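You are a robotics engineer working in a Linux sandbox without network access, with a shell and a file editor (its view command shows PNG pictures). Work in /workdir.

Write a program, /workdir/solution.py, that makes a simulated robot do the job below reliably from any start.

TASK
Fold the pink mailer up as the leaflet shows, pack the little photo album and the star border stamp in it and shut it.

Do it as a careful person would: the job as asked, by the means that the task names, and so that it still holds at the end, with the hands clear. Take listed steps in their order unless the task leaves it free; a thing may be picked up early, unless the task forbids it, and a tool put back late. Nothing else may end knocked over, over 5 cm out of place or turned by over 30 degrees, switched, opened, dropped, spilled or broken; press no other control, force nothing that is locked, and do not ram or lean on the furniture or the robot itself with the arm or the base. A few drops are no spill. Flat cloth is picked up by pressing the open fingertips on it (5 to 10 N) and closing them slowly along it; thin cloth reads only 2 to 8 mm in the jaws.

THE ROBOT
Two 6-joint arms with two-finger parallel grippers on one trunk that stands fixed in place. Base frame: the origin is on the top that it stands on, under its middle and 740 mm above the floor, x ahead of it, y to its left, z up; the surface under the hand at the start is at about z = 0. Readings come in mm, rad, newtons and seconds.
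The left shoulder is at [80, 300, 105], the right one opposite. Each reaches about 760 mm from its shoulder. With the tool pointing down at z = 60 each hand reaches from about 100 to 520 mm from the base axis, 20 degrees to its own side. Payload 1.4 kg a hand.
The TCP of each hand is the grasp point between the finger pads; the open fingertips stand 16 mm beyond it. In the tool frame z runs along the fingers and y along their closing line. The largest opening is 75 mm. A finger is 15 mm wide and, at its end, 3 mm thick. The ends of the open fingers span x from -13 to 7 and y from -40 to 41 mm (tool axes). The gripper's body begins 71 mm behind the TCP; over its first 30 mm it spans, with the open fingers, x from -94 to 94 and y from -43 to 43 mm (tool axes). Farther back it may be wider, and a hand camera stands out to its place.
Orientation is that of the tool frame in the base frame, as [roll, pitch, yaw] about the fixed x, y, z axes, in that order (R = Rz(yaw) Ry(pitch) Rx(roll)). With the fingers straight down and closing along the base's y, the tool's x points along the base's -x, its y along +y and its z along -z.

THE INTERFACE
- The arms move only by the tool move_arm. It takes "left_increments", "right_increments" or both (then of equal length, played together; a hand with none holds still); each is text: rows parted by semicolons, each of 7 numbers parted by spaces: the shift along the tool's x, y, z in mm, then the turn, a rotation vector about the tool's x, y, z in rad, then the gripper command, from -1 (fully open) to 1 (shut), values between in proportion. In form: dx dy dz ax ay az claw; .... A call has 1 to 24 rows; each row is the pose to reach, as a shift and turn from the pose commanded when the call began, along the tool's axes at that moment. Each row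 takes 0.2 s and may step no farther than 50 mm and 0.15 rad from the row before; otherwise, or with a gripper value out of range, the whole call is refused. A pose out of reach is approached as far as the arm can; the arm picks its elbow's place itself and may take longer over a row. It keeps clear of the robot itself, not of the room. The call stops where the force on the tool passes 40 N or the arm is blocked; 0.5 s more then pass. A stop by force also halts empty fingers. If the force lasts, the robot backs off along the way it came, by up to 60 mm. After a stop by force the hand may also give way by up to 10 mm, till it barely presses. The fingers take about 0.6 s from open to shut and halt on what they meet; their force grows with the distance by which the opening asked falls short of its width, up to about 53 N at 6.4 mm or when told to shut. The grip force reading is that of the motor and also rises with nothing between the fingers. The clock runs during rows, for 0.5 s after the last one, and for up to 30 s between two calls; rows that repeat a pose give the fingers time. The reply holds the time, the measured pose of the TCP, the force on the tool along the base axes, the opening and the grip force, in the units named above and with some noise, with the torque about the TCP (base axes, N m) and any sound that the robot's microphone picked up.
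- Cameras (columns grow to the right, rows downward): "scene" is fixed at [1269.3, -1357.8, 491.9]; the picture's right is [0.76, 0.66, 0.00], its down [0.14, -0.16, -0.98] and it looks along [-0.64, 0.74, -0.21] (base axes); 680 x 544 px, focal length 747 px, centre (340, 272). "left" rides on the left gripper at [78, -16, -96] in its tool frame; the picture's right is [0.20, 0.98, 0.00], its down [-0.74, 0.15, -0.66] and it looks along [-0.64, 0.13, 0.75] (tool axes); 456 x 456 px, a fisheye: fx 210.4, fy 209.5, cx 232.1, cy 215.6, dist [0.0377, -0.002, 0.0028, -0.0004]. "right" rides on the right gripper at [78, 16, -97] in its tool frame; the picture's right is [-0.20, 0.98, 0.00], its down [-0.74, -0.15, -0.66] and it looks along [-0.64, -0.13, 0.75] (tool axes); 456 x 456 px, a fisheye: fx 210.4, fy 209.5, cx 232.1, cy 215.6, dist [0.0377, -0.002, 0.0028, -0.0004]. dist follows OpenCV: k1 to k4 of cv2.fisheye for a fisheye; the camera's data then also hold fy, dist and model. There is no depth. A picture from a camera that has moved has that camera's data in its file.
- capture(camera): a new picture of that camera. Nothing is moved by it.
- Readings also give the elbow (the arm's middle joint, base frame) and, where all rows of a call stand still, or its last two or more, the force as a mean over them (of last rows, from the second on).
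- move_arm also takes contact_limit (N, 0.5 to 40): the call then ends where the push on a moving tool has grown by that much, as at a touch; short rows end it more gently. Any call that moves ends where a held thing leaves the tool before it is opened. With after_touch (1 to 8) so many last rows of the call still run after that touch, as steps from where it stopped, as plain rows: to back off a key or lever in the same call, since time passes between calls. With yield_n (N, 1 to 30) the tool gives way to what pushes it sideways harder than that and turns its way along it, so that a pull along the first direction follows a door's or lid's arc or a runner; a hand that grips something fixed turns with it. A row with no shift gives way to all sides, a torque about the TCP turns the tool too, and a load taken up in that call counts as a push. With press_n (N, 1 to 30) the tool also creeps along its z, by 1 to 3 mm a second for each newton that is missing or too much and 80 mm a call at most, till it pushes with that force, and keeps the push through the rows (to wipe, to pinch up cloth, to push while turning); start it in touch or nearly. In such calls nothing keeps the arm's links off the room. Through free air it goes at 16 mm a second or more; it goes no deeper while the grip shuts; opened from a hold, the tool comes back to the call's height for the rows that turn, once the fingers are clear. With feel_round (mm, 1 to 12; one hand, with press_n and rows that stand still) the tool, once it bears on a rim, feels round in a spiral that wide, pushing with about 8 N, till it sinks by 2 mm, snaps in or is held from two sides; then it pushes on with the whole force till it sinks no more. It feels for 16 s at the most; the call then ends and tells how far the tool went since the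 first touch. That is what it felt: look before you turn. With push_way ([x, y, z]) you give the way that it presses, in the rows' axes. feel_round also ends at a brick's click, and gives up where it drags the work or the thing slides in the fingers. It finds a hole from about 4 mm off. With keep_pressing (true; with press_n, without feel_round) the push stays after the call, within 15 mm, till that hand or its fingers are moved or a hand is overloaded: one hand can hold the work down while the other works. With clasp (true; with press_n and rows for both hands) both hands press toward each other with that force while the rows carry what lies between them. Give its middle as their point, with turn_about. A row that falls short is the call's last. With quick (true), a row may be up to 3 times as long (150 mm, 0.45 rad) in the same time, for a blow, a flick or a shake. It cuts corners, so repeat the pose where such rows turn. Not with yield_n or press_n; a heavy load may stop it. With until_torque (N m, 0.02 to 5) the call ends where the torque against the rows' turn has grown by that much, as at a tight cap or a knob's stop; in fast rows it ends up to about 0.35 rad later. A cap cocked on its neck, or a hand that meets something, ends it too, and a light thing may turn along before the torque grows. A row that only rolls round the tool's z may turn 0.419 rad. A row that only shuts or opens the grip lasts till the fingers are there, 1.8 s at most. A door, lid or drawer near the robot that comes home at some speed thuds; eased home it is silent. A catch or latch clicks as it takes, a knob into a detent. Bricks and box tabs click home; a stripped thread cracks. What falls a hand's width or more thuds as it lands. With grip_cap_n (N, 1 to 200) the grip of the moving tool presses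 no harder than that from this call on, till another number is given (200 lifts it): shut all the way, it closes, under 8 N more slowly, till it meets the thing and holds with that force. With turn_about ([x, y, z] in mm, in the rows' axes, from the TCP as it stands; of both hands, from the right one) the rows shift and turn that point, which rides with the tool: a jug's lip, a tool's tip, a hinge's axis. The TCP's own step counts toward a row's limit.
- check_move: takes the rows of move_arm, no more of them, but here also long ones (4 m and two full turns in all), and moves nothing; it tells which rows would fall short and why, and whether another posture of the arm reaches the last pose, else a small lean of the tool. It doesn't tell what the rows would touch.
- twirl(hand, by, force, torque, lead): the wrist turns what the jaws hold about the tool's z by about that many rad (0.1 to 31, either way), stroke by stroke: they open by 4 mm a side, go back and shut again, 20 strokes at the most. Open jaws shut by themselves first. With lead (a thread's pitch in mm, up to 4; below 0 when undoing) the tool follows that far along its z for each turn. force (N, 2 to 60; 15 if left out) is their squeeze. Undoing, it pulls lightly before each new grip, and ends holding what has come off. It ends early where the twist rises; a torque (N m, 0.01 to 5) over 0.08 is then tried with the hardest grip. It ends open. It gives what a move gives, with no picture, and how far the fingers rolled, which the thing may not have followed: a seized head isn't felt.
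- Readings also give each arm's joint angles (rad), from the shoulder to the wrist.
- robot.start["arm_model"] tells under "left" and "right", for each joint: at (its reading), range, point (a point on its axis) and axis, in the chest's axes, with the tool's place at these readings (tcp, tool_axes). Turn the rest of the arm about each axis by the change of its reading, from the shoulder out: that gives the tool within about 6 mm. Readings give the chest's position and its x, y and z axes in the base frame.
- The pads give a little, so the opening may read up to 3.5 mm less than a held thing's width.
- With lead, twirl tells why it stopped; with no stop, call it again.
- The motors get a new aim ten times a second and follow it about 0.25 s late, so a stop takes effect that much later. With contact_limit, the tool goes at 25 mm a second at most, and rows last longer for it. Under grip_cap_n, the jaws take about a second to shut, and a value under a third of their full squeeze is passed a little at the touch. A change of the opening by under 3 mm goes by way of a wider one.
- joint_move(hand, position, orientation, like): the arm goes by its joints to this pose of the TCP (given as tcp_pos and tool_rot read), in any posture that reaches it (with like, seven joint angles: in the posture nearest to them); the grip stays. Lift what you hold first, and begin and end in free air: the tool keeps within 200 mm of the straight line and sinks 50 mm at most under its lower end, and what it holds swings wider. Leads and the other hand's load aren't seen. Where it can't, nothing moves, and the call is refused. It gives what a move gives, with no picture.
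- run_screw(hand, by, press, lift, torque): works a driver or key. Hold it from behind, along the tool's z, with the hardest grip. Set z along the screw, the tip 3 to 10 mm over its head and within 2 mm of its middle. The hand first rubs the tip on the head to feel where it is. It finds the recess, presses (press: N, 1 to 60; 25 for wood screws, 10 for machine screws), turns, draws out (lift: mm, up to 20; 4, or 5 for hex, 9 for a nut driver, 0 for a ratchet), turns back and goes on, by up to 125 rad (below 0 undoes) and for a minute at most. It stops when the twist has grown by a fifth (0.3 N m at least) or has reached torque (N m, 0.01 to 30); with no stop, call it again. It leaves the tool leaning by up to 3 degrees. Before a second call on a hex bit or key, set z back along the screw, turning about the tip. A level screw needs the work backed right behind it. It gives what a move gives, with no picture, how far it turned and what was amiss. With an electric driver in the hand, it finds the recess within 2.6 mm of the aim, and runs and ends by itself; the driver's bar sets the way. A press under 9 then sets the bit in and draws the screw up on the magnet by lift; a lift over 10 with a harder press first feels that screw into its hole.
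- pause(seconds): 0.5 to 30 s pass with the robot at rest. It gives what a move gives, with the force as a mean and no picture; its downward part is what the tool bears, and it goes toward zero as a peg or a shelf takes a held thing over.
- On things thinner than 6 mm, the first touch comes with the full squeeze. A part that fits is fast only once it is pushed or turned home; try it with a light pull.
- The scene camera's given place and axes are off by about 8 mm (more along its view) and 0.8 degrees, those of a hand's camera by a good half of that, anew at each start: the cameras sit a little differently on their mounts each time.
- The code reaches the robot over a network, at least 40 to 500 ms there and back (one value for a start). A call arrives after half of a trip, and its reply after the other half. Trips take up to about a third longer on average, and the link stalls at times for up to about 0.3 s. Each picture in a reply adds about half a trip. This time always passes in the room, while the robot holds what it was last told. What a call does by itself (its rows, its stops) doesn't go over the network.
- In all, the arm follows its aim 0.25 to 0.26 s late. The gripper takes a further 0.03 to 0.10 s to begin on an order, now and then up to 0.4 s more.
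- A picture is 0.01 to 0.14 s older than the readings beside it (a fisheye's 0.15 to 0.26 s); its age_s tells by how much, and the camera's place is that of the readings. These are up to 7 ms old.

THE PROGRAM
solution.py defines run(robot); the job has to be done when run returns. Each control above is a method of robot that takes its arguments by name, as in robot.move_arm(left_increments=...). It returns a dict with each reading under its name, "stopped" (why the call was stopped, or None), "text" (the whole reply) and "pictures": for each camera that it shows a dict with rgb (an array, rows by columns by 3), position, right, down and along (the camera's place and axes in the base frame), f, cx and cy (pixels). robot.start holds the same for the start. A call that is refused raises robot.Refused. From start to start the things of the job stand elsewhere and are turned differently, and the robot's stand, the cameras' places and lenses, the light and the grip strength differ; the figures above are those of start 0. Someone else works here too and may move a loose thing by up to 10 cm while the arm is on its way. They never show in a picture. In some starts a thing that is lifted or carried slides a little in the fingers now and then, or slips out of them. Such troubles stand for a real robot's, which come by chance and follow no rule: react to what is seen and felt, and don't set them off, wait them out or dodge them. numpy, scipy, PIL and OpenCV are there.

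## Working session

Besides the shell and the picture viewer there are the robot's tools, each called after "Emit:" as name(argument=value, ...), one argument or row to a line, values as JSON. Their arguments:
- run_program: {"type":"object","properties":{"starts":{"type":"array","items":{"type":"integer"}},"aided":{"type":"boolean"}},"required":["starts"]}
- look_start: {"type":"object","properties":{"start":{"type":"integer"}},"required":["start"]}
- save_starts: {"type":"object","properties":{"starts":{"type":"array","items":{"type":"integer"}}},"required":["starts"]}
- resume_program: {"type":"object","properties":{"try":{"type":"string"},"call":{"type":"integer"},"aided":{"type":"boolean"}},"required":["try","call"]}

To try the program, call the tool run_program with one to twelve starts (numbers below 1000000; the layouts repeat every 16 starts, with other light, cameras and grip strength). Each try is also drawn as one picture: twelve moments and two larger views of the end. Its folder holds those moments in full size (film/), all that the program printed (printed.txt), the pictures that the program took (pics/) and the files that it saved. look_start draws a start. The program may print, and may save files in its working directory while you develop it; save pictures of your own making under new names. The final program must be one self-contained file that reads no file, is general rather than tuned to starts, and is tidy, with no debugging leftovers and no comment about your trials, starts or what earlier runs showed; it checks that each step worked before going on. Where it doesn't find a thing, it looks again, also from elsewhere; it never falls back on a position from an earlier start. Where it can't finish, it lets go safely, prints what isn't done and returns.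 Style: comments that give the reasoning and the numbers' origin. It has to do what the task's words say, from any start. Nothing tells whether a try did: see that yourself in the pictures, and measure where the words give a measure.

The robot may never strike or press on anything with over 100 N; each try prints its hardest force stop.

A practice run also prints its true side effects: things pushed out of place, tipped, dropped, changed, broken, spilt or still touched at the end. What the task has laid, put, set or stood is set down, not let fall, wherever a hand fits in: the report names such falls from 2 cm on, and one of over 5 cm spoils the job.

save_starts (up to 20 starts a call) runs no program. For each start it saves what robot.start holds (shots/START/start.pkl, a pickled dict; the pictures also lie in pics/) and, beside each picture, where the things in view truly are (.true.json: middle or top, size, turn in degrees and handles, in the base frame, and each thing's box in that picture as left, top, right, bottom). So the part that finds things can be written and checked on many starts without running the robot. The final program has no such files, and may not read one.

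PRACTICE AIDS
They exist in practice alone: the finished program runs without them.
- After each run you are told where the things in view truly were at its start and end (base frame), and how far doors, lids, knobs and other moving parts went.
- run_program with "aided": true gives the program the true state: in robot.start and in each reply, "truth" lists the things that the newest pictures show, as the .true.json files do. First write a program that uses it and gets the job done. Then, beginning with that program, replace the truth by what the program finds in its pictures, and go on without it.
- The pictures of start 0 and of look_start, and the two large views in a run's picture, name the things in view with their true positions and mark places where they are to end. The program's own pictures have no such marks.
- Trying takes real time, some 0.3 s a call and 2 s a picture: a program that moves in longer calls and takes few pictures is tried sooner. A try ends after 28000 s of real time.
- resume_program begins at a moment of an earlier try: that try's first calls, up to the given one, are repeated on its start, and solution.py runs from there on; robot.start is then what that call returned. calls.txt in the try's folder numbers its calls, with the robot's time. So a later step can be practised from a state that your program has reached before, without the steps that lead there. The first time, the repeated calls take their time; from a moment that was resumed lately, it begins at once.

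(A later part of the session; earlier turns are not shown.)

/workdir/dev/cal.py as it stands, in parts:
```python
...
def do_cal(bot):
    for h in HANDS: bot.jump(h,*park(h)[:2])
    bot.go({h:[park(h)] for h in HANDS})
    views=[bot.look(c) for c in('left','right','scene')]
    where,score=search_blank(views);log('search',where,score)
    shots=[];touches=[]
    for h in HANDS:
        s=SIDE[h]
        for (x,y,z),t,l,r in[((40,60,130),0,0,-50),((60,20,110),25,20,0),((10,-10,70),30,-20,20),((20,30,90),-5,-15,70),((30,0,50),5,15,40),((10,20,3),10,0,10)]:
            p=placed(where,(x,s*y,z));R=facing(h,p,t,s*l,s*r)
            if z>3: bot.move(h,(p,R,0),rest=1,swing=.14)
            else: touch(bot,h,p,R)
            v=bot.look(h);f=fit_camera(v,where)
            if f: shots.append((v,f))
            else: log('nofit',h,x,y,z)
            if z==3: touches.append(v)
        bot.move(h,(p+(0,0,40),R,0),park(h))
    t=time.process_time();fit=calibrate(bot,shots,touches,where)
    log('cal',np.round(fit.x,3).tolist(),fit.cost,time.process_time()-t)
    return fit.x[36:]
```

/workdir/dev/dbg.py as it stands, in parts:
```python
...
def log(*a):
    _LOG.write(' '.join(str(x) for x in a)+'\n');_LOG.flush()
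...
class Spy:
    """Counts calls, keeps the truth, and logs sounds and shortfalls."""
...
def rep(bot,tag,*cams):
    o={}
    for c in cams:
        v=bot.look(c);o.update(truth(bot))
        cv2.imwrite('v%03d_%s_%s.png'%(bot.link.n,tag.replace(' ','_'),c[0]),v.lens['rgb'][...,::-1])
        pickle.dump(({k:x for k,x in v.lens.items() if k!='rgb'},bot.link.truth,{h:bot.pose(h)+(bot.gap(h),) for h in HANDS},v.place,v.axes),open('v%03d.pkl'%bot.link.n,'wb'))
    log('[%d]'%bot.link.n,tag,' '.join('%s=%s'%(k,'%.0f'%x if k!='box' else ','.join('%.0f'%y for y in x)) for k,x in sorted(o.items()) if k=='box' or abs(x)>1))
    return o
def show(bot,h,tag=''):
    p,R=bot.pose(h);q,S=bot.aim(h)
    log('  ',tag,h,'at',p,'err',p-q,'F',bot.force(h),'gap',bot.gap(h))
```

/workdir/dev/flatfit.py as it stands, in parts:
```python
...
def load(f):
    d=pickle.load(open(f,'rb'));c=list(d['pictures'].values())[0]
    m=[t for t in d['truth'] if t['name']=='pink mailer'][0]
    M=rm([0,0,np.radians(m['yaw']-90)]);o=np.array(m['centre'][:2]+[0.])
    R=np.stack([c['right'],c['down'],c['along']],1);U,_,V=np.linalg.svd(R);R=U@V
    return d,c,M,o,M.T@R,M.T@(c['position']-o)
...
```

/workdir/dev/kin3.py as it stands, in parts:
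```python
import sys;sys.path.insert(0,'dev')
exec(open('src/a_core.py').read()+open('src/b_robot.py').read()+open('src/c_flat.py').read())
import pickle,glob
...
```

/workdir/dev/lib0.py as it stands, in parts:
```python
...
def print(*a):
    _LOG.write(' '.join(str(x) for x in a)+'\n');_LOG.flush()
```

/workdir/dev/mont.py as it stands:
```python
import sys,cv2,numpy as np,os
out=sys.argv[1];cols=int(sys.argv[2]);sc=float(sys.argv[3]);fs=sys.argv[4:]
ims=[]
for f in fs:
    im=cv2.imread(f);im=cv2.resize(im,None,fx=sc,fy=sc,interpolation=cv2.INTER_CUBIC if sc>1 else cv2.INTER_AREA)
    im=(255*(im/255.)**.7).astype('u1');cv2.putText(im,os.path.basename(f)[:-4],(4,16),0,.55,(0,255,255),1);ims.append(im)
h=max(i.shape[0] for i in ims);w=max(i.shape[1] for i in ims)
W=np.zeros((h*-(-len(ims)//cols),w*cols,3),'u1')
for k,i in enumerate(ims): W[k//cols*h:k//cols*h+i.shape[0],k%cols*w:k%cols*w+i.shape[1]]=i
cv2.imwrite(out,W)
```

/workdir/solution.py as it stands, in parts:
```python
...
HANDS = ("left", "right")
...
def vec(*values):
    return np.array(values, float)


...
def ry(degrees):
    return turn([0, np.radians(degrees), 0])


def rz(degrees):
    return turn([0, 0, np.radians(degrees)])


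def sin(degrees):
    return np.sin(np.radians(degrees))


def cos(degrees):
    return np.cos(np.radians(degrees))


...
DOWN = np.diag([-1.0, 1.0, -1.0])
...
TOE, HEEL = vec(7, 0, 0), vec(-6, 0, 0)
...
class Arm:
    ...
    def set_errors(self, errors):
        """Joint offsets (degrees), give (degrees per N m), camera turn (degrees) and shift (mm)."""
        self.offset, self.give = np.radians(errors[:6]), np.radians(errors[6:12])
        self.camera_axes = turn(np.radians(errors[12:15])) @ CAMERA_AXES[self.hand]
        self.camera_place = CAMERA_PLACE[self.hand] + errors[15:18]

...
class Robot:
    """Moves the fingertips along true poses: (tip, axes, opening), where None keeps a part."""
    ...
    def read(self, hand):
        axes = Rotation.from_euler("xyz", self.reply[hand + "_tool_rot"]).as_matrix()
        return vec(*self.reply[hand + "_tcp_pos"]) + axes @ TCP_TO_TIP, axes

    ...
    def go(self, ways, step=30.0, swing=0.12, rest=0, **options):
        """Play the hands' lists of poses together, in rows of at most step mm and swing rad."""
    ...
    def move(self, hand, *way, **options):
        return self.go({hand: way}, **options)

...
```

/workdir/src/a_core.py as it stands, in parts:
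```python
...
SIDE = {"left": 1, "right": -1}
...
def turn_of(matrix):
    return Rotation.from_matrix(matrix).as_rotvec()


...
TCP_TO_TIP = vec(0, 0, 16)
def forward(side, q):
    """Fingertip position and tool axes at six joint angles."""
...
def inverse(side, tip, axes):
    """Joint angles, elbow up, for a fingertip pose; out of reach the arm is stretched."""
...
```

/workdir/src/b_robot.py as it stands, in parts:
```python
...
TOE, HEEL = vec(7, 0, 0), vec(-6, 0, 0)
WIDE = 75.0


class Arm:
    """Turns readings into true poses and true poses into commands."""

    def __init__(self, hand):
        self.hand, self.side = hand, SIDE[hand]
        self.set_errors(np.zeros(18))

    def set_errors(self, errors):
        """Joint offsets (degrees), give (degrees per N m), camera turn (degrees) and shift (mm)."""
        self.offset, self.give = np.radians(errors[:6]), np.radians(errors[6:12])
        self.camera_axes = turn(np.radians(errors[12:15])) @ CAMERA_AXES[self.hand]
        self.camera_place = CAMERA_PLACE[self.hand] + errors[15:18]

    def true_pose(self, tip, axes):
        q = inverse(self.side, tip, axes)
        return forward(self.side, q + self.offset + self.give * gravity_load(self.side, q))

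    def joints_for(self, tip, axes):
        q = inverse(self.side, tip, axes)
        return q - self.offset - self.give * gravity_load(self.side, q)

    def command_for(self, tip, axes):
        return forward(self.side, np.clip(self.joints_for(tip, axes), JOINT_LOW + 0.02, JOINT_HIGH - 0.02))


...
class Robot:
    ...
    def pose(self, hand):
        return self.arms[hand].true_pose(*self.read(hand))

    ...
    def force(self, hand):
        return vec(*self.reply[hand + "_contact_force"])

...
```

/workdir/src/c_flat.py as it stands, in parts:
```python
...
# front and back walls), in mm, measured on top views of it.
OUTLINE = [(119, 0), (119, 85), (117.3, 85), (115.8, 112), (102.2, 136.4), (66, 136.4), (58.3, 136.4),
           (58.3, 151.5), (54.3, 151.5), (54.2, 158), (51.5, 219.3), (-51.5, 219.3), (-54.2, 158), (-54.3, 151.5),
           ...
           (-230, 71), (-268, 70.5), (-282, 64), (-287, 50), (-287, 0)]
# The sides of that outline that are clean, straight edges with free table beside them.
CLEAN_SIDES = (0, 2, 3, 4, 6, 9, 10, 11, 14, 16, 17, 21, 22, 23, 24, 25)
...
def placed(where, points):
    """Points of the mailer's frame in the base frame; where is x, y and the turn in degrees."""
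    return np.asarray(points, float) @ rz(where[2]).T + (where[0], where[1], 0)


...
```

```bash
cd /workdir; python3 - <<'E'
import re
s=open('src/c_flat.py').read()
a=s.index('OUTLINE = [');b=s.index('# The sides of')
s=s[:a]+'''OUTLINE = [(118.8, 0), (118.8, 85), (117, 85), (115.5, 112.5), (102, 137), (66, 137), (58.1, 137),
           (58.1, 152), (54.1, 152), (54, 159), (51.4, 220.4), (-51.4, 220.4), (-54, 159), (-54.1, 152),
           (-58.1, 152), (-58.1, 137), (-66, 137), (-102, 137), (-115.5, 112.5), (-117, 85), (-122, 78),
           (-128.6, 95.5), (-139.6, 109), (-153.5, 120.6), (-168.5, 130.4), (-206.4, 130.4), (-223.3, 77.4),
           (-229, 77), (-229, 71), (-267, 70.5), (-281, 64), (-286, 50), (-286, 0)]
'''+s[b:]
open('src/c_flat.py','w').write(s)
s=open('dev/cal.py').read()
s=re.sub(r'in\[\(\(40,60,130\).*\]:','in[((-20,200,120),25,0,-50),((110,170,100),15,15,30),((110,-10,70),25,20,60),((30,-70,70),30,-20,20),((-70,-40,90),15,-15,-30),((-60,90,60),-5,15,0),((40,60,130),0,0,75),((10,20,3),10,0,10)]:',s)
s=s.replace("return fit.x[36:]","bot.calx=fit.x\n    return fit.x[36:]")
s+='''
import base64
def mark(bot,name,**kw):
    st=dict(calx=bot.calx,sent=bot.sent,opening=bot.opening,kw=kw,n=bot.link.n,reply={k:v for k,v in bot.reply.items() if k not in('pictures','truth')})
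    pickle.dump(st,open('mark_%s.pkl'%name,'wb'));log('MARK',name,bot.link.n)
def restore(bot):
    st=pickle.loads(base64.b64decode(STATE));bot.calx=st['calx'];bot.sent=st['sent'];bot.opening=st['opening'];bot.reply=st['reply'];bot.link.n=st['n']
    for i,h in enumerate(HANDS): bot.arms[h].set_errors(bot.calx[18*i:18*i+18])
    return st['kw']
'''
open('dev/cal.py','w').write(s)
E
cat > dev/mk.sh <<'E'
#!/bin/bash
# usage: [M=runs/xxx/mark_name.pkl] dev/mk.sh dev/exp.py
cd /workdir; cat src/[a-w]_*.py dev/dbg.py dev/cal.py "$@" > solution.py
if [ -n "$M" ]; then echo "STATE='$(base64 -w0 $M)'" >> solution.py; python3 -c "import pickle;print('call',pickle.load(open('$M','rb'))['n'])"; else echo "STATE=None" >> solution.py; fi
python3 -c "import ast;ast.parse(open('solution.py').read())"; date
E
cat > dev/e6.py <<'E'
def run(robot):
    bot=Robot(Spy(robot));w=do_cal(bot);log(w);mark(bot,'cal',w=w)
    M=rz(w[2])
    def W(p,R,g=None,at=vec(0,0,0)): return placed(w,p)-M@R@at,M@R,g
    RL=rz(-70)@ry(-35)@DOWN;RR=ry(14)@rz(90)@DOWN;Y=-22
    bot.go({'left':[W((-45,Y,40),RL,0,TOE),W((-45,Y,8),RL,0,TOE)],'right':[W((124,Y,60),RR),W((124,Y,10),RR)]})
    bot.go({'left':[W((-45,Y,-3),RL,0,TOE)],'right':[W((124,Y,-3),RR)]},step=8);show(bot,'left');show(bot,'right');rep(bot,'down','right')
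    def arc(a,r): return W((56.5+r*cos(a),Y,r*sin(a)),RR)
    bot.move('right',W((108,Y,-3),RR),step=8);show(bot,'right')
    bot.move('right',W((108,Y,4),RR),step=1);show(bot,'right');rep(bot,'up4','right')
    bot.move('right',arc(15,52),arc(30,52),step=4);show(bot,'right')
    if rep(bot,'up30','right').get('F',0)<5: return
    for a in (50,70,90,110,130):
        bot.move('right',*[arc(x,48) for x in np.linspace(30,a,2+a//20)],step=12);show(bot,'right');rep(bot,'held %d'%a,'right')
        bot.move('right',*[arc(x,48) for x in np.linspace(a,12,2+a//20)],step=15);rep(bot,'free','right')
        if a in(90,130): bot.link.pause(seconds=10);rep(bot,'free 10 s','right')
E
dev/mk.sh dev/e6.py
```

```text
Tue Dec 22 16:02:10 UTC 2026
```

Emit:
run_program(
  starts=[11],
  aided=true,
)

```text
start 11: the program ran to its end; ended at 78 s after 59 calls; force stops 0; side effects: swap box is still touched; picture: runs/013_start11/film.png
truly, at the start (base frame, mm): pink mailer middle [224.0, -24.0, 2.0], turned 68.0 degrees; little photo album middle [201.0, -413.0, 10.0], turned 134.0 degrees; pink mailer inside top [220.0, -22.0, 3.0], turned 68.0 degrees; star border stamp middle [283.0, 299.0, 11.0], turned 151.0 degrees; pink mailer right inner wall middle [295.0, 151.0, 2.0], turned to 0.0 degrees (shut 90.0, open 0.0); pink mailer right wall top middle [282.0, 120.0, 2.0], turned to 0.0 degrees (shut 90.0, open 0.0); pink mailer right outer wall middle [269.0, 87.0, 2.0], turned to -0.0 degrees (shut 90.0, open 0.0); pink mailer right front ear middle [345.0, 45.0, 2.0], turned to -0.0 degrees (shut 90.0, open 0.0); pink mailer right back ear middle [185.0, 111.0, 2.0], turned to 0.0 degrees (shut 90.0, open 0.0); pink mailer left inner wall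 middle [152.0, -199.0, 2.0], turned to 0.0 degrees (shut 90.0, open 0.0); pink mailer left wall top middle [165.0, -167.0, 2.0], turned to 0.0 degrees (shut 90.0, open 0.0); pink mailer left front ear middle [262.0, -158.0, 2.0], turned to -0.0 degrees (shut 90.0, open 0.0); pink mailer right lid wing middle [100.0, 135.0, 2.0], turned to 0.0 degrees (shut 90.0, open 0.0); pink mailer left outer wall middle [178.0, -135.0, 2.0], turned to -0.0 degrees (shut 90.0, open 0.0); pink mailer front wall middle [305.0, -57.0, 2.0], turned to 0.0 degrees (shut 90.0, open 0.0); pink mailer back wall middle [142.0, 10.0, 2.0], turned to -0.0 degrees (shut 90.0, open 0.0)
truly, at the end (base frame, mm): pink mailer middle [225.0, -28.0, 2.0], turned 68.0 degrees; little photo album middle [201.0, -413.0, 10.0], turned 134.0 degrees; pink mailer inside top [221.0, -26.0, 3.0], turned 68.0 degrees; star border stamp middle [283.0, 299.0, 11.0], turned 151.0 degrees; pink mailer front wall middle [306.0, -61.0, 2.0], turned to 1.2 degrees (shut 90.0, open 0.0); pink mailer back wall middle [143.0, 6.0, 2.0], turned to 0.0 degrees (shut 90.0, open 0.0); pink mailer left front ear middle [263.0, -162.0, 2.0], turned to 0.0 degrees (shut 90.0, open 0.0); pink mailer left back ear middle [103.0, -96.0, 2.0], turned to 0.0 degrees (shut 90.0, open 0.0); pink mailer left outer wall middle [179.0, -139.0, 2.0], turned to 0.1 degrees (shut 90.0, open 0.0); pink mailer lid middle [63.0, 39.0, 2.0], turned to -0.0 degrees (shut 90.0, open 0.0); pink mailer right back ear middle [186.0, 107.0, 2.0], turned to 0.0 degrees (shut 90.0, open 0.0); pink mailer right front ear middle [346.0, 41.0, 2.0], turned to 0.0 degrees (shut 90.0, open 0.0); pink mailer right outer wall middle [270.0, 83.0,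 2.0], turned to 0.0 degrees (shut 90.0, open 0.0); pink mailer left wall top middle [166.0, -171.0, 2.0], turned to -0.0 degrees (shut 90.0, open 0.0); pink mailer left lid wing middle [25.0, -54.0, 2.0], turned to 0.0 degrees (shut 90.0, open 0.0); pink mailer right lid wing middle [101.0, 131.0, 2.0], turned to -0.0 degrees (shut 90.0, open 0.0)
truly, parts that move: pink mailer right inner wall turns from 90 (shut) to 0 (open) degrees: 0 at the start, 0 to 0 on the way, -0 at the end; pink mailer right wall top turns from 90 (shut) to 0 (open) degrees: 0 at the start, 0 to 0 on the way, -0 at the end; pink mailer right outer wall turns from 90 (shut) to 0 (open) degrees: -0 at the start, -0 to -0 on the way, 0 at the end; pink mailer right front ear turns from 90 (shut) to 0 (open) degrees: -0 at the start, -0 to -0 on the way, 0 at the end; pink mailer right back ear turns from 90 (shut) to 0 (open) degrees: 0 at the start, 0 to 0 on the way, 0 at the end; pink mailer left inner wall turns from 90 (shut) to 0 (open) degrees: 0 at the start, 0 to 0 on the way, -0 at the end; pink mailer left wall top turns from 90 (shut) to 0 (open) degrees: 0 at the start, 0 to 0 on the way, -0 at the end; pink mailer left front ear turns from 90 (shut) to 0 (open) degrees: -0 at the start, -0 to -0 on the way, 0 at the end
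```

```bash
cd /workdir; R=$(ls -d runs/* | tail -1); cat $R/log.txt; tail -2 $R/calls.txt
```

```text
search [240. -40. -21.] 0.6824552
cal [1.05, -1.186, 0.937, 0.563, 1.121, 1.874, 0.0, 0.114, -0.007, 0.177, 0.045, -0.0, -0.187, 0.03, -0.049, 1.099, -3.357, 3.822, -0.897, 0.294, -0.613, 2.087, -0.426, -3.602, 0.0, 0.013, 0.164, -0.01, 0.095, 0.0, -0.049, 0.637, -0.153, -1.528, 1.237, 1.94, 214.669, -24.847, -23.032] 53.98307288108028 0.613372442
[214.7 -24.8 -23. ]
MARK cal 51
    left at [164.2 -35.7   8.1] err [-0.2 -2.6  7.2] F [-1.1  7.9 18.1] gap 0.0
    right at [320.5 -93.7  -0.7] err [ 0.4 -0.1  2.3] F [2.  1.1 7.1] gap 0.1
[54] down box=225,-27,2,-22,0
    right at [318.7 -92.5  -1. ] err [13.3 -5.1  2.1] F [ 7.1 -0.3 12.9] gap 0.1
    right at [318.4 -92.1   0.8] err [13.  -4.7 -3.2] F [ 2.1 -2.7 -1.4] gap 0.1
[57] up4 box=225,-27,2,-22,0
    right at [301.2 -86.7  24.2] err [ 1.7 -1.8 -1.7] F [ 1.2  0.6 -1.2] gap 0.1
[59] up30 F=1 box=225,-28,2,-22,0
58 78.2 s move_arm
59 78.3 s capture
```

```bash
cd /workdir; R=$(ls -d runs/* | tail -1); python3 dev/mont.py m.png 3 1.3 $R/v0*.png
```

```text
(no output)
```

View /workdir/m.png

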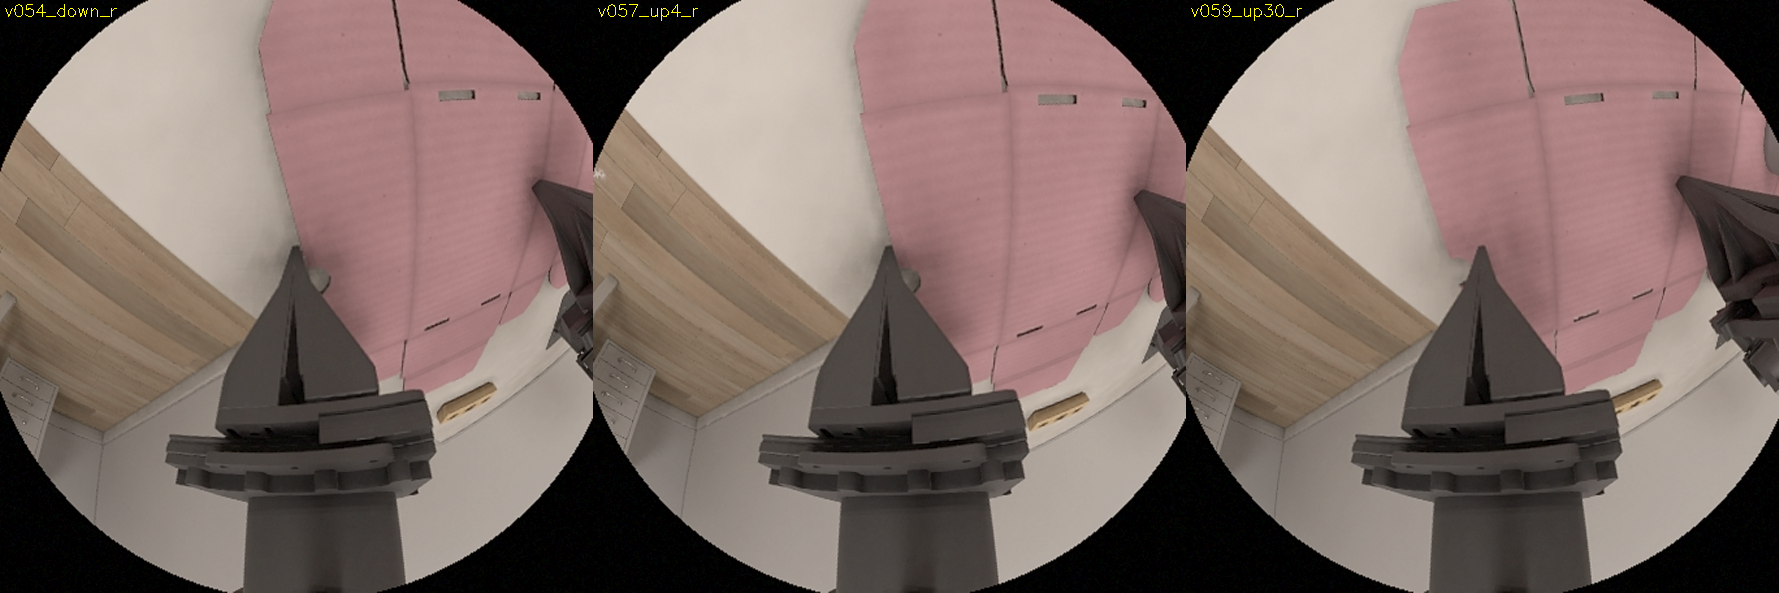

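```bash
cd /workdir; cat > dev/stiff.py <<'E'
exec(open('src/a_core.py').read())
import pickle
np.set_printoptions(precision=2,suppress=True,linewidth=200)
def jac(s,q):
    p,R=forward(s,q);return np.array([np.r_[(forward(s,q+d)[0]-p)/1e-4/1000,turn_of(forward(s,q+d)[1]@R.T)/1e-4] for d in 1e-4*np.eye(6)]).T
L=pickle.load(open('runs/011_start11/log.pkl','rb'))
for h in HANDS:
    s=SIDE[h];E=[];T=[]
    for c,r in L:
        q=np.array(r[h+'_joint angles'])[[0,1,3,4,5,6]];p,R,_=c[h];qc=inverse(s,p+R@TCP_TO_TIP,R)
        F=np.array(r[h+'_contact_force']);M=np.array(r[h+'_moment'])-np.cross(R@TCP_TO_TIP/1000,F)
        if abs(q-qc).max()<.2 and p[2]<100: E.append(q-qc);T.append(jac(s,q).T@np.r_[F,M])
    E=np.array(E);T=np.array(T)
    for j in range(6):
        k=np.polyfit(E[:,j],T[:,j],1);print(h,j,k,'corr %.2f'%np.corrcoef(E[:,j],T[:,j])[0,1],'ratio %.1f'%(T[:,j].std()/E[:,j].std()),'err deg',np.degrees(np.percentile(E[:,j],[0,25,50,75,100])))
E
python3 dev/stiff.py
```

```text
left 0 [76.21 -0.04] corr 0.44 ratio 174.1 err deg [-0.29 -0.04  0.01  0.11  0.26]
left 1 [150.18  -0.16] corr 0.55 ratio 272.0 err deg [-1.   -0.38 -0.22 -0.08  0.41]
left 2 [77.07 -0.48] corr 0.43 ratio 177.3 err deg [-0.61 -0.18 -0.06  0.12  0.87]
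left 3 [12.03 -0.01] corr 0.33 ratio 35.9 err deg [-1.24  0.03  0.22  0.52  1.23]
left 4 [13.25 -0.02] corr 0.56 ratio 23.5 err deg [-1.84 -0.22 -0.21  0.14  0.81]
left 5 [ 3.85 -0.  ] corr 0.26 ratio 14.6 err deg [-0.23 -0.07  0.11  0.29  0.55]
right 0 [85.52  0.  ] corr 0.34 ratio 251.0 err deg [-0.21 -0.03  0.03  0.07  0.26]
right 1 [154.24  -0.23] corr 0.58 ratio 266.5 err deg [-0.72 -0.39 -0.24 -0.    0.76]
right 2 [65.26 -0.47] corr 0.34 ratio 193.8 err deg [-0.55 -0.27 -0.1   0.11  0.68]
right 3 [ 9.43 -0.03] corr 0.25 ratio 38.3 err deg [-1.32  0.06  0.27  0.49  1.34]
right 4 [ 9.97 -0.01] corr 0.44 ratio 22.6 err deg [-0.84 -0.26  0.3   0.3   1.75]
right 5 [4.68 0.  ] corr 0.36 ratio 13.1 err deg [-0.44 -0.08  0.11  0.14  0.4 ]
```

```bash
cd /workdir; python3 - <<'E'
s=open('src/b_robot.py').read()
s=s.replace('''class Arm:''','''# Joint stiffness in N m per rad, from the readings' torque against the lag behind the command.
STIFFNESS = vec(160, 200, 160, 18, 18, 12)


def pushing(hand, tip, axes, force):
    """The pose to command so that the fingertip, held at this pose, pushes with this force."""
    side = SIDE[hand]
    q = inverse(side, tip, axes)
    torque = [(forward(side, q + step)[0] - forward(side, q - step)[0]) @ force / 0.2 for step in 1e-4 * np.eye(6)]
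    return forward(side, q + torque / STIFFNESS)


class Arm:''').replace('WIDE = 75.0\n\n\n','WIDE = 75.0\n')
open('src/b_robot.py','w').write(s)
E
cat > dev/e7.py <<'E'
def run(robot):
    bot=Robot(Spy(robot));w=restore(bot)['w']
    def W(p,R,g=None,at=vec(0,0,0)): M=rz(w[2]);return placed(w,p)-M@R@at,M@R,g
    def PW(h,P,F): return (*pushing(h,P[0],P[1],rz(w[2])@vec(*F)),P[2])
    RL=rz(-70)@ry(-35)@DOWN;RR=ry(25)@rz(90)@DOWN;Y=-26
    bot.go({'left':[W((-45,Y,40),RL,0,TOE),W((-45,Y,5),RL,0,TOE)],'right':[W((124,Y,60),RR),W((124,Y,10),RR)]})
    bot.go({'left':[PW('left',W((-45,Y,3),RL,0,TOE),(0,0,-20))],'right':[W((124,Y,-2),RR)]},step=8);show(bot,'left');show(bot,'right');rep(bot,'down','right')
    def arc(a,r): return W((56.5+r*cos(a),Y,r*sin(a)),RR)
    for a in (0,1,2,4,6,9,12,16,20,25,30,40):
        bot.move('right',PW('right',arc(a,64),(-8*cos(a),0,-8*sin(a))),step=4);log(a,rz(-w[2])@(bot.pose('right')[0]-placed(w,(56.5,Y,0))),rz(-w[2])@bot.force('right'));o=rep(bot,'up','right')
        if a>10 and o.get('F',0)<3: return
    for a in (60,75,90,110,130):
        bot.move('right',*[arc(x,48) for x in np.linspace(30,a,2+a//20)],step=12);show(bot,'right');rep(bot,'held %d'%a,'right')
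        bot.move('right',*[arc(x,48) for x in np.linspace(a,12,2+a//20)],step=15);rep(bot,'free','right')
        if a in(90,130): bot.link.pause(seconds=10);rep(bot,'free 10 s','right')
E
M=runs/013_start11/mark_cal.pkl dev/mk.sh dev/e7.py
```

```text
call 51
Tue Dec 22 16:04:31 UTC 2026
```

Emit:
resume_program(
  try="013_start11",
  call=51,
  aided=true,
)

```text
start 11: the program ran to its end; ended at 83 s after 17 calls; force stops 1, the hardest at 42 N; side effects: swap box is still touched; picture: runs/014_start11/film.png
truly, at the start (base frame, mm): pink mailer middle [224.0, -24.0, 2.0], turned 68.0 degrees; little photo album middle [201.0, -413.0, 10.0], turned 134.0 degrees; pink mailer inside top [220.0, -22.0, 3.0], turned 68.0 degrees; star border stamp middle [283.0, 299.0, 11.0], turned 151.0 degrees; pink mailer right inner wall middle [295.0, 151.0, 2.0], turned to 0.0 degrees (shut 90.0, open 0.0); pink mailer right wall top middle [282.0, 120.0, 2.0], turned to 0.0 degrees (shut 90.0, open 0.0); pink mailer right outer wall middle [269.0, 87.0, 2.0], turned to -0.0 degrees (shut 90.0, open 0.0); pink mailer right front ear middle [345.0, 45.0, 2.0], turned to -0.0 degrees (shut 90.0, open 0.0); pink mailer right back ear middle [185.0, 111.0, 2.0], turned to 0.0 degrees (shut 90.0, open 0.0); pink mailer left inner wall middle [152.0, -199.0, 2.0], turned to 0.0 degrees (shut 90.0, open 0.0); pink mailer left wall top middle [165.0, -167.0, 2.0], turned to 0.0 degrees (shut 90.0, open 0.0); pink mailer left front ear middle [262.0, -158.0, 2.0], turned to -0.0 degrees (shut 90.0, open 0.0); pink mailer right lid wing middle [100.0, 135.0, 2.0], turned to 0.0 degrees (shut 90.0, open 0.0); pink mailer left outer wall middle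 [178.0, -135.0, 2.0], turned to -0.0 degrees (shut 90.0, open 0.0); pink mailer front wall middle [305.0, -57.0, 2.0], turned to 0.0 degrees (shut 90.0, open 0.0); pink mailer back wall middle [142.0, 10.0, 2.0], turned to -0.0 degrees (shut 90.0, open 0.0)
truly, at the end (base frame, mm): pink mailer middle [217.0, -21.0, 2.0], turned 67.0 degrees; little photo album middle [201.0, -413.0, 10.0], turned 134.0 degrees; pink mailer inside top [213.0, -19.0, 3.0], turned 67.0 degrees; star border stamp middle [283.0, 299.0, 11.0], turned 151.0 degrees; pink mailer front wall middle [298.0, -55.0, 2.0], turned to -0.0 degrees (shut 90.0, open 0.0); pink mailer back wall middle [136.0, 13.0, 2.0], turned to 0.0 degrees (shut 90.0, open 0.0); pink mailer left front ear middle [255.0, -156.0, 2.0], turned to 0.0 degrees (shut 90.0, open 0.0); pink mailer left back ear middle [95.0, -89.0, 2.0], turned to 0.0 degrees (shut 90.0, open 0.0); pink mailer left outer wall middle [171.0, -132.0, 2.0], turned to 0.0 degrees (shut 90.0, open 0.0); pink mailer lid middle [56.0, 46.0, 2.0], turned to -0.0 degrees (shut 90.0, open 0.0); pink mailer left wall top middle [157.0, -164.0, 2.0], turned to -0.0 degrees (shut 90.0, open 0.0); pink mailer right back ear middle [179.0, 114.0, 2.0], turned to 0.0 degrees (shut 90.0, open 0.0); pink mailer right front ear middle [339.0, 47.0, 2.0], turned to 0.0 degrees (shut 90.0, open 0.0); pink mailer right outer wall middle [263.0, 90.0, 2.0], turned to 0.0 degrees (shut 90.0, open 0.0); pink mailer left lid wing middle [17.0, -46.0, 2.0], turned to 0.0 degrees (shut 90.0, open 0.0); pink mailer left inner wall middle [144.0, -196.0, 2.0], turned to -0.0 degrees (shut 90.0, open 0.0)
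truly, parts that move: pink mailer right inner wall turns from 90 (shut) to 0 (open) degrees: 0 at the start, 0 to 0 on the way, -0 at the end; pink mailer right wall top turns from 90 (shut) to 0 (open) degrees: 0 at the start, 0 to 0 on the way, -0 at the end; pink mailer right outer wall turns from 90 (shut) to 0 (open) degrees: -0 at the start, -0 to 0.1 on the way, 0 at the end; pink mailer right front ear turns from 90 (shut) to 0 (open) degrees: -0 at the start, -0 to -0 on the way, 0 at the end; pink mailer right back ear turns from 90 (shut) to 0 (open) degrees: 0 at the start, 0 to 0 on the way, 0 at the end; pink mailer left inner wall turns from 90 (shut) to 0 (open) degrees: 0 at the start, 0 to 0 on the way, -0 at the end; pink mailer left wall top turns from 90 (shut) to 0 (open) degrees: 0 at the start, 0 to 0 on the way, -0 at the end; pink mailer left front ear turns from 90 (shut) to 0 (open) degrees: -0 at the start, -0 to -0 on the way, 0 at the end
```

```bash
cd /workdir; R=$(ls -d runs/* | tail -1); cat $R/log.txt; tail -2 $R/calls.txt
```

```text
   [53] stops so far: 1, the hardest at 42 N
   [53] stopped in row 8 (left hand): the force on the tool passed its limit at 42 N (the readings are from after the stop); the commanded pose is now the measured one
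    left at [162.9 -40.6   9.1] err [0. 0. 0.] F [0.  0.9 5.1] gap 0.3
    right at [319.1 -98.    0.5] err [0. 0. 0.] F [ 0.3 -0.3  1.3] gap 0.0
[54] down box=224,-24,2,-22,0
   [55] stops so far: 1, the hardest at 42 N
0 [57.8 -1.2  0.9] [ 3.4 -1.8  2. ]
[56] up box=219,-22,2,-22,0
   [57] stops so far: 1, the hardest at 42 N
1 [55.2 -1.4  2.6] [ 3.9 -1.5  3.2]
[58] up box=217,-21,2,-23,0
   [59] stops so far: 1, the hardest at 42 N
2 [43.3 -4.7  9. ] [-0.6 -1.   0.2]
[60] up box=217,-21,2,-23,0
   [61] stops so far: 1, the hardest at 42 N
4 [42.3 -4.9 10.3] [-2.  -2.6  0.2]
[62] up box=217,-21,2,-23,0
   [63] stops so far: 1, the hardest at 42 N
6 [42.1 -5.4 11.6] [ 2.   1.  -0.3]
[64] up box=217,-21,2,-23,0
   [65] stops so far: 1, the hardest at 42 N
9 [42.3 -4.3 14.4] [ 1.1  0.7 -0.6]
[66] up box=217,-21,2,-23,0
   [67] stops so far: 1, the hardest at 42 N
12 [42.2 -5.1 15.7] [-1.1 -0.2 -2. ]
[68] up box=217,-21,2,-23,0
67 82.4 s move_arm
68 82.6 s capture
```

```bash
cd /workdir; ls; ls runs; cat src/a_core.py
```

```text
all_scene.png
dev
geo0.py
leaf.png
m.png
m2.png
pics
rect.py
rect9.png
rect_all.png
runs
shots
solution.py
src
start0
top9.png
002_start7
003_start11
004_start11
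005_start11
006_start11
007_start11
008_start11
009_start11
010_start11
011_start11
011_start15
012_start11
013_start11
014_start11
import cv2
import numpy as np
from scipy.ndimage import map_coordinates
from scipy.optimize import least_squares
from scipy.spatial.transform import Rotation

HANDS = ("left", "right")
SIDE = {"left": 1, "right": -1}


class Failed(Exception):
    """A step did not work and trying again did not help."""


# ---------------------------------------------------------------- geometry

def vec(*values):
    return np.array(values, float)


def turn(vector):
    """Rotation matrix of a rotation vector in rad."""
    return cv2.Rodrigues(np.asarray(vector, float))[0]


def turn_of(matrix):
    return Rotation.from_matrix(matrix).as_rotvec()


def rx(degrees):
    return turn([np.radians(degrees), 0, 0])


def ry(degrees):
    return turn([0, np.radians(degrees), 0])


def rz(degrees):
    return turn([0, 0, np.radians(degrees)])


def sin(degrees):
    return np.sin(np.radians(degrees))


def cos(degrees):
    return np.cos(np.radians(degrees))


def nearest_rotation(matrix):
    u, _, v = np.linalg.svd(matrix)
    return u @ v


DOWN = np.diag([-1.0, 1.0, -1.0])

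# ---------------------------------------------------------------- the arms

# Link lengths in mm, measured between the joint axes of robot.start["arm_model"].
ARM_FOOT, SHOULDER_OUT, SHOULDER_UP = vec(60, 300, 0), 20.0, 105.0
UPPER_ARM, FOREARM, FOREARM_BEND, WRIST_LINK = 264.0, 252.3, 0.2402, 74.0
WRIST_TO_TCP = vec(44.2, 0, 166.3)
JOINT_LOW = vec(-2.583, -1.535, 0.035, -1.535, 0.035, -2.059)
JOINT_HIGH = vec(3.019, 2.059, 3.054, 1.535, 3.106, 2.059)
# All poses below are those of the middle of the fingers' end, 16 mm beyond the TCP.
TCP_TO_TIP = vec(0, 0, 16)


def forward(side, q):
    """Fingertip position and tool axes at six joint angles."""
    plane = turn([0, 0, -side * q[0]])
    slopes = vec(q[1], q[1] + q[2] - FOREARM_BEND, q[1] + q[2] + q[3])
    lengths = vec(UPPER_ARM, FOREARM, WRIST_LINK)
    wrist = ARM_FOOT * (1, side, 1) + plane @ vec(
        SHOULDER_OUT + lengths @ np.sin(slopes), 0, SHOULDER_UP + lengths @ np.cos(slopes))
    axes = (plane @ turn([0, slopes[2] - np.pi, 0]) @ turn([side * (q[4] - np.pi / 2), 0, 0])
            @ turn([0, 0, side * q[5]]) @ DOWN)
    return wrist + axes @ (WRIST_TO_TCP + TCP_TO_TIP), axes


def inverse(side, tip, axes):
    """Joint angles, elbow up, for a fingertip pose; out of reach the arm is stretched."""
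    wrist = tip - axes @ (WRIST_TO_TCP + TCP_TO_TIP) - ARM_FOOT * (1, side, 1)
    bearing = np.arctan2(wrist[1], wrist[0])
    local = turn([0, 0, -bearing]) @ axes @ DOWN
    pitch = np.arctan2(local[0, 2], local[2, 2]) + np.pi
    lean, roll = -np.arcsin(local[1, 2]), np.arctan2(local[1, 0], local[1, 1])
    out = np.hypot(*wrist[:2]) - SHOULDER_OUT - WRIST_LINK * np.sin(pitch)
    up = wrist[2] - SHOULDER_UP - WRIST_LINK * np.cos(pitch)
    bend = np.arccos(np.clip((out ** 2 + up ** 2 - UPPER_ARM ** 2 - FOREARM ** 2)
                             / (2 * UPPER_ARM * FOREARM), -1, 1))
    shoulder = np.arctan2(out, up) - np.arctan2(FOREARM * np.sin(bend), UPPER_ARM + FOREARM * np.cos(bend))
    elbow = bend + FOREARM_BEND
    return vec(-side * bearing, shoulder, elbow, pitch - shoulder - elbow, np.pi / 2 + side * lean, side * roll)


def gravity_load(side, q):
    """Rough torque of the arm's weight on each joint in N m; the joints give in proportion."""
    def energy(a):
        slopes = vec(a[1], a[1] + a[2] - FOREARM_BEND, a[1] + a[2] + a[3])
        # Weight times lever of all that each link carries, for links of about 1 kg each.
        return vec(7.8, 4.7, 1.05) @ np.cos(slopes) + 0.5 * forward(side, a)[1][2, 2]
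    return np.array([(energy(q) - energy(q + step)) / 1e-4 for step in 1e-4 * np.eye(6)])
```

```bash
cd /workdir; cat src/b_robot.py
```

```text
# The hand cameras as the interface gives them: place from the fingertip, and right, down, along.
CAMERA_PLACE = {"left": vec(78, -16.3, -112.7), "right": vec(78, 16.3, -112.3)}
CAMERA_AXES = {hand: nearest_rotation(np.array([[side * 0.203, 0.979, 0], [-0.739, side * 0.153, -0.656],
                                                [-0.643, side * 0.133, 0.754]]).T)
               for hand, side in SIDE.items()}
# A finger ends in a chisel edge from tool x = -6 (heel) to 7 (toe, on the camera's side).
TOE, HEEL = vec(7, 0, 0), vec(-6, 0, 0)
WIDE = 75.0
# Joint stiffness in N m per rad, from the readings' torque against the lag behind the command.
STIFFNESS = vec(160, 200, 160, 18, 18, 12)


def pushing(hand, tip, axes, force):
    """The pose to command so that the fingertip, held at this pose, pushes with this force."""
    side = SIDE[hand]
    q = inverse(side, tip, axes)
    torque = [(forward(side, q + step)[0] - forward(side, q - step)[0]) @ force / 0.2 for step in 1e-4 * np.eye(6)]
    return forward(side, q + torque / STIFFNESS)


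class Arm:
    """Turns readings into true poses and true poses into commands."""

    def __init__(self, hand):
        self.hand, self.side = hand, SIDE[hand]
        self.set_errors(np.zeros(18))

    def set_errors(self, errors):
        """Joint offsets (degrees), give (degrees per N m), camera turn (degrees) and shift (mm)."""
        self.offset, self.give = np.radians(errors[:6]), np.radians(errors[6:12])
        self.camera_axes = turn(np.radians(errors[12:15])) @ CAMERA_AXES[self.hand]
        self.camera_place = CAMERA_PLACE[self.hand] + errors[15:18]

    def true_pose(self, tip, axes):
        q = inverse(self.side, tip, axes)
        return forward(self.side, q + self.offset + self.give * gravity_load(self.side, q))

    def joints_for(self, tip, axes):
        q = inverse(self.side, tip, axes)
        return q - self.offset - self.give * gravity_load(self.side, q)

    def command_for(self, tip, axes):
        return forward(self.side, np.clip(self.joints_for(tip, axes), JOINT_LOW + 0.02, JOINT_HIGH - 0.02))


class View:
    """A picture with its camera."""

    def __init__(self, picture, arm=None):
        self.lens, self.arm = picture, arm
        self.rgb = cv2.GaussianBlur(np.asarray(picture["rgb"], np.float32), (0, 0), 0.6)
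        self.bright = self.rgb.mean(2)
        # Pink has more red than its green and blue call for; white, grey, wood and tan have not.
        self.pink = self.rgb @ np.float32([1, -1.7, 0.7])
        self.place = np.array(picture["position"], float)
        self.axes = nearest_rotation(np.stack([picture[k] for k in ("right", "down", "along")], 1))
        if arm:
            axes = self.axes @ CAMERA_AXES[arm.hand].T
            self.read = self.place - axes @ CAMERA_PLACE[arm.hand], axes
            self.correct()

    def correct(self):
        tip, axes = self.arm.true_pose(*self.read)
        self.place, self.axes = tip + axes @ self.arm.camera_place, axes @ self.arm.camera_axes

    def pixels(self, points, shift=None):
        """Where points show; shift moves the camera by three angles (degrees) and three lengths."""
        place, axes = self.shifted(shift)
        x, y, z = np.moveaxis((points - place) @ axes, -1, 0)
        if self.arm:
            aside = np.hypot(x, y) + 1e-9
            scale = self.bent(np.arctan2(aside, z)) / aside
        else:
            scale = 1 / np.maximum(z, 1)
        lens = self.lens
        return np.stack([lens["cx"] + lens["f"] * scale * x, lens["cy"] + lens.get("fy", lens["f"]) * scale * y], -1)

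    def shifted(self, shift):
        if shift is None:
            return self.place, self.axes
        return self.place + shift[3:], turn(np.radians(shift[:3])) @ self.axes

    def bent(self, angle):
        return angle * np.polyval([*self.lens["dist"][::-1], 1], angle ** 2)

    def sample(self, layer, pixels):
        return map_coordinates(layer, [pixels[..., 1], pixels[..., 0]], order=1)


class Robot:
    """Moves the fingertips along true poses: (tip, axes, opening), where None keeps a part."""

    def __init__(self, robot):
        self.link, self.reply = robot, robot.start
        self.arms = {hand: Arm(hand) for hand in HANDS}
        self.sent = {hand: self.read(hand) for hand in HANDS}
        self.opening = {hand: min(WIDE, max(0, self.gap(hand))) for hand in HANDS}

    def read(self, hand):
        axes = Rotation.from_euler("xyz", self.reply[hand + "_tool_rot"]).as_matrix()
        return vec(*self.reply[hand + "_tcp_pos"]) + axes @ TCP_TO_TIP, axes

    def pose(self, hand):
        return self.arms[hand].true_pose(*self.read(hand))

    def aim(self, hand):
        return self.arms[hand].true_pose(*self.sent[hand])

    def force(self, hand):
        return vec(*self.reply[hand + "_contact_force"])

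    def gap(self, hand):
        return self.reply[hand + "_opening"]

    def look(self, camera):
        return View(self.link.capture(camera=camera)["pictures"][camera], self.arms.get(camera))

    def go(self, ways, step=30.0, swing=0.12, rest=0, **options):
        """Play the hands' lists of poses together, in rows of at most step mm and swing rad."""
        rows = {hand: [(*self.aim(hand), self.opening[hand])] for hand in ways}
        for i in range(max(map(len, ways.values()))):
            legs = {}
            for hand, way in ways.items():
                begin = rows[hand][-1]
                end = [b if e is None else e for b, e in zip(begin, way[min(i, len(way) - 1)])]
                legs[hand] = begin, end[0] - begin[0], turn_of(end[1] @ begin[1].T), end[2] - begin[2]
            count = int(np.ceil(max(max(np.linalg.norm(shift) / step, np.linalg.norm(twist) / swing, abs(grip) / 25, 1)
                                    for _, shift, twist, grip in legs.values())))
            for hand, ((tip, axes, opening), shift, twist, grip) in legs.items():
                rows[hand] += [(tip + part * shift, turn(part * twist) @ axes, opening + part * grip)
                               for part in np.arange(1, count + 1) / count]
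        rows = {hand: own[1:] + own[-1:] * rest for hand, own in rows.items()}
        for first in range(0, max(map(len, rows.values())), 24):
            if not self.play({hand: own[first:first + 24] for hand, own in rows.items()}, options):
                return False
        return True

    def play(self, rows, options):
        texts = {}
        for hand, own in rows.items():
            origin, frame = self.sent[hand]
            lines = []
            for tip, axes, opening in own:
                tip, axes = self.sent[hand] = self.arms[hand].command_for(tip, axes)
                self.opening[hand] = opening
                row = *frame.T @ (tip - axes @ TCP_TO_TIP - origin) + TCP_TO_TIP, *turn_of(frame.T @ axes)
                lines.append(" ".join("%.5f" % value for value in (*row, np.clip(1 - 2 * opening / WIDE, -1, 1))))
            texts[hand + "_increments"] = "; ".join(lines)
        self.reply = self.link.move_arm(**texts, **options)
        cut_short = bool(self.reply["stopped"]) or "out of reach" in self.reply["text"]
        if cut_short:
            # The robot then commands about the pose where it stands.
            self.sent.update({hand: self.read(hand) for hand in rows
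                              if self.reply["stopped"] or hand + " hand out of reach" in self.reply["text"]})
        return not cut_short

    def move(self, hand, *way, **options):
        return self.go({hand: way}, **options)

    def jump(self, hand, tip, axes):
        """A joint move in free air; it also makes the commanded pose known exactly."""
        tip, axes = self.arms[hand].command_for(tip, axes)
        self.reply = self.link.joint_move(hand=hand, position=(tip - axes @ TCP_TO_TIP).tolist(),
                                          orientation=Rotation.from_matrix(axes).as_euler("xyz").tolist())
        self.sent[hand] = tip, axes
```

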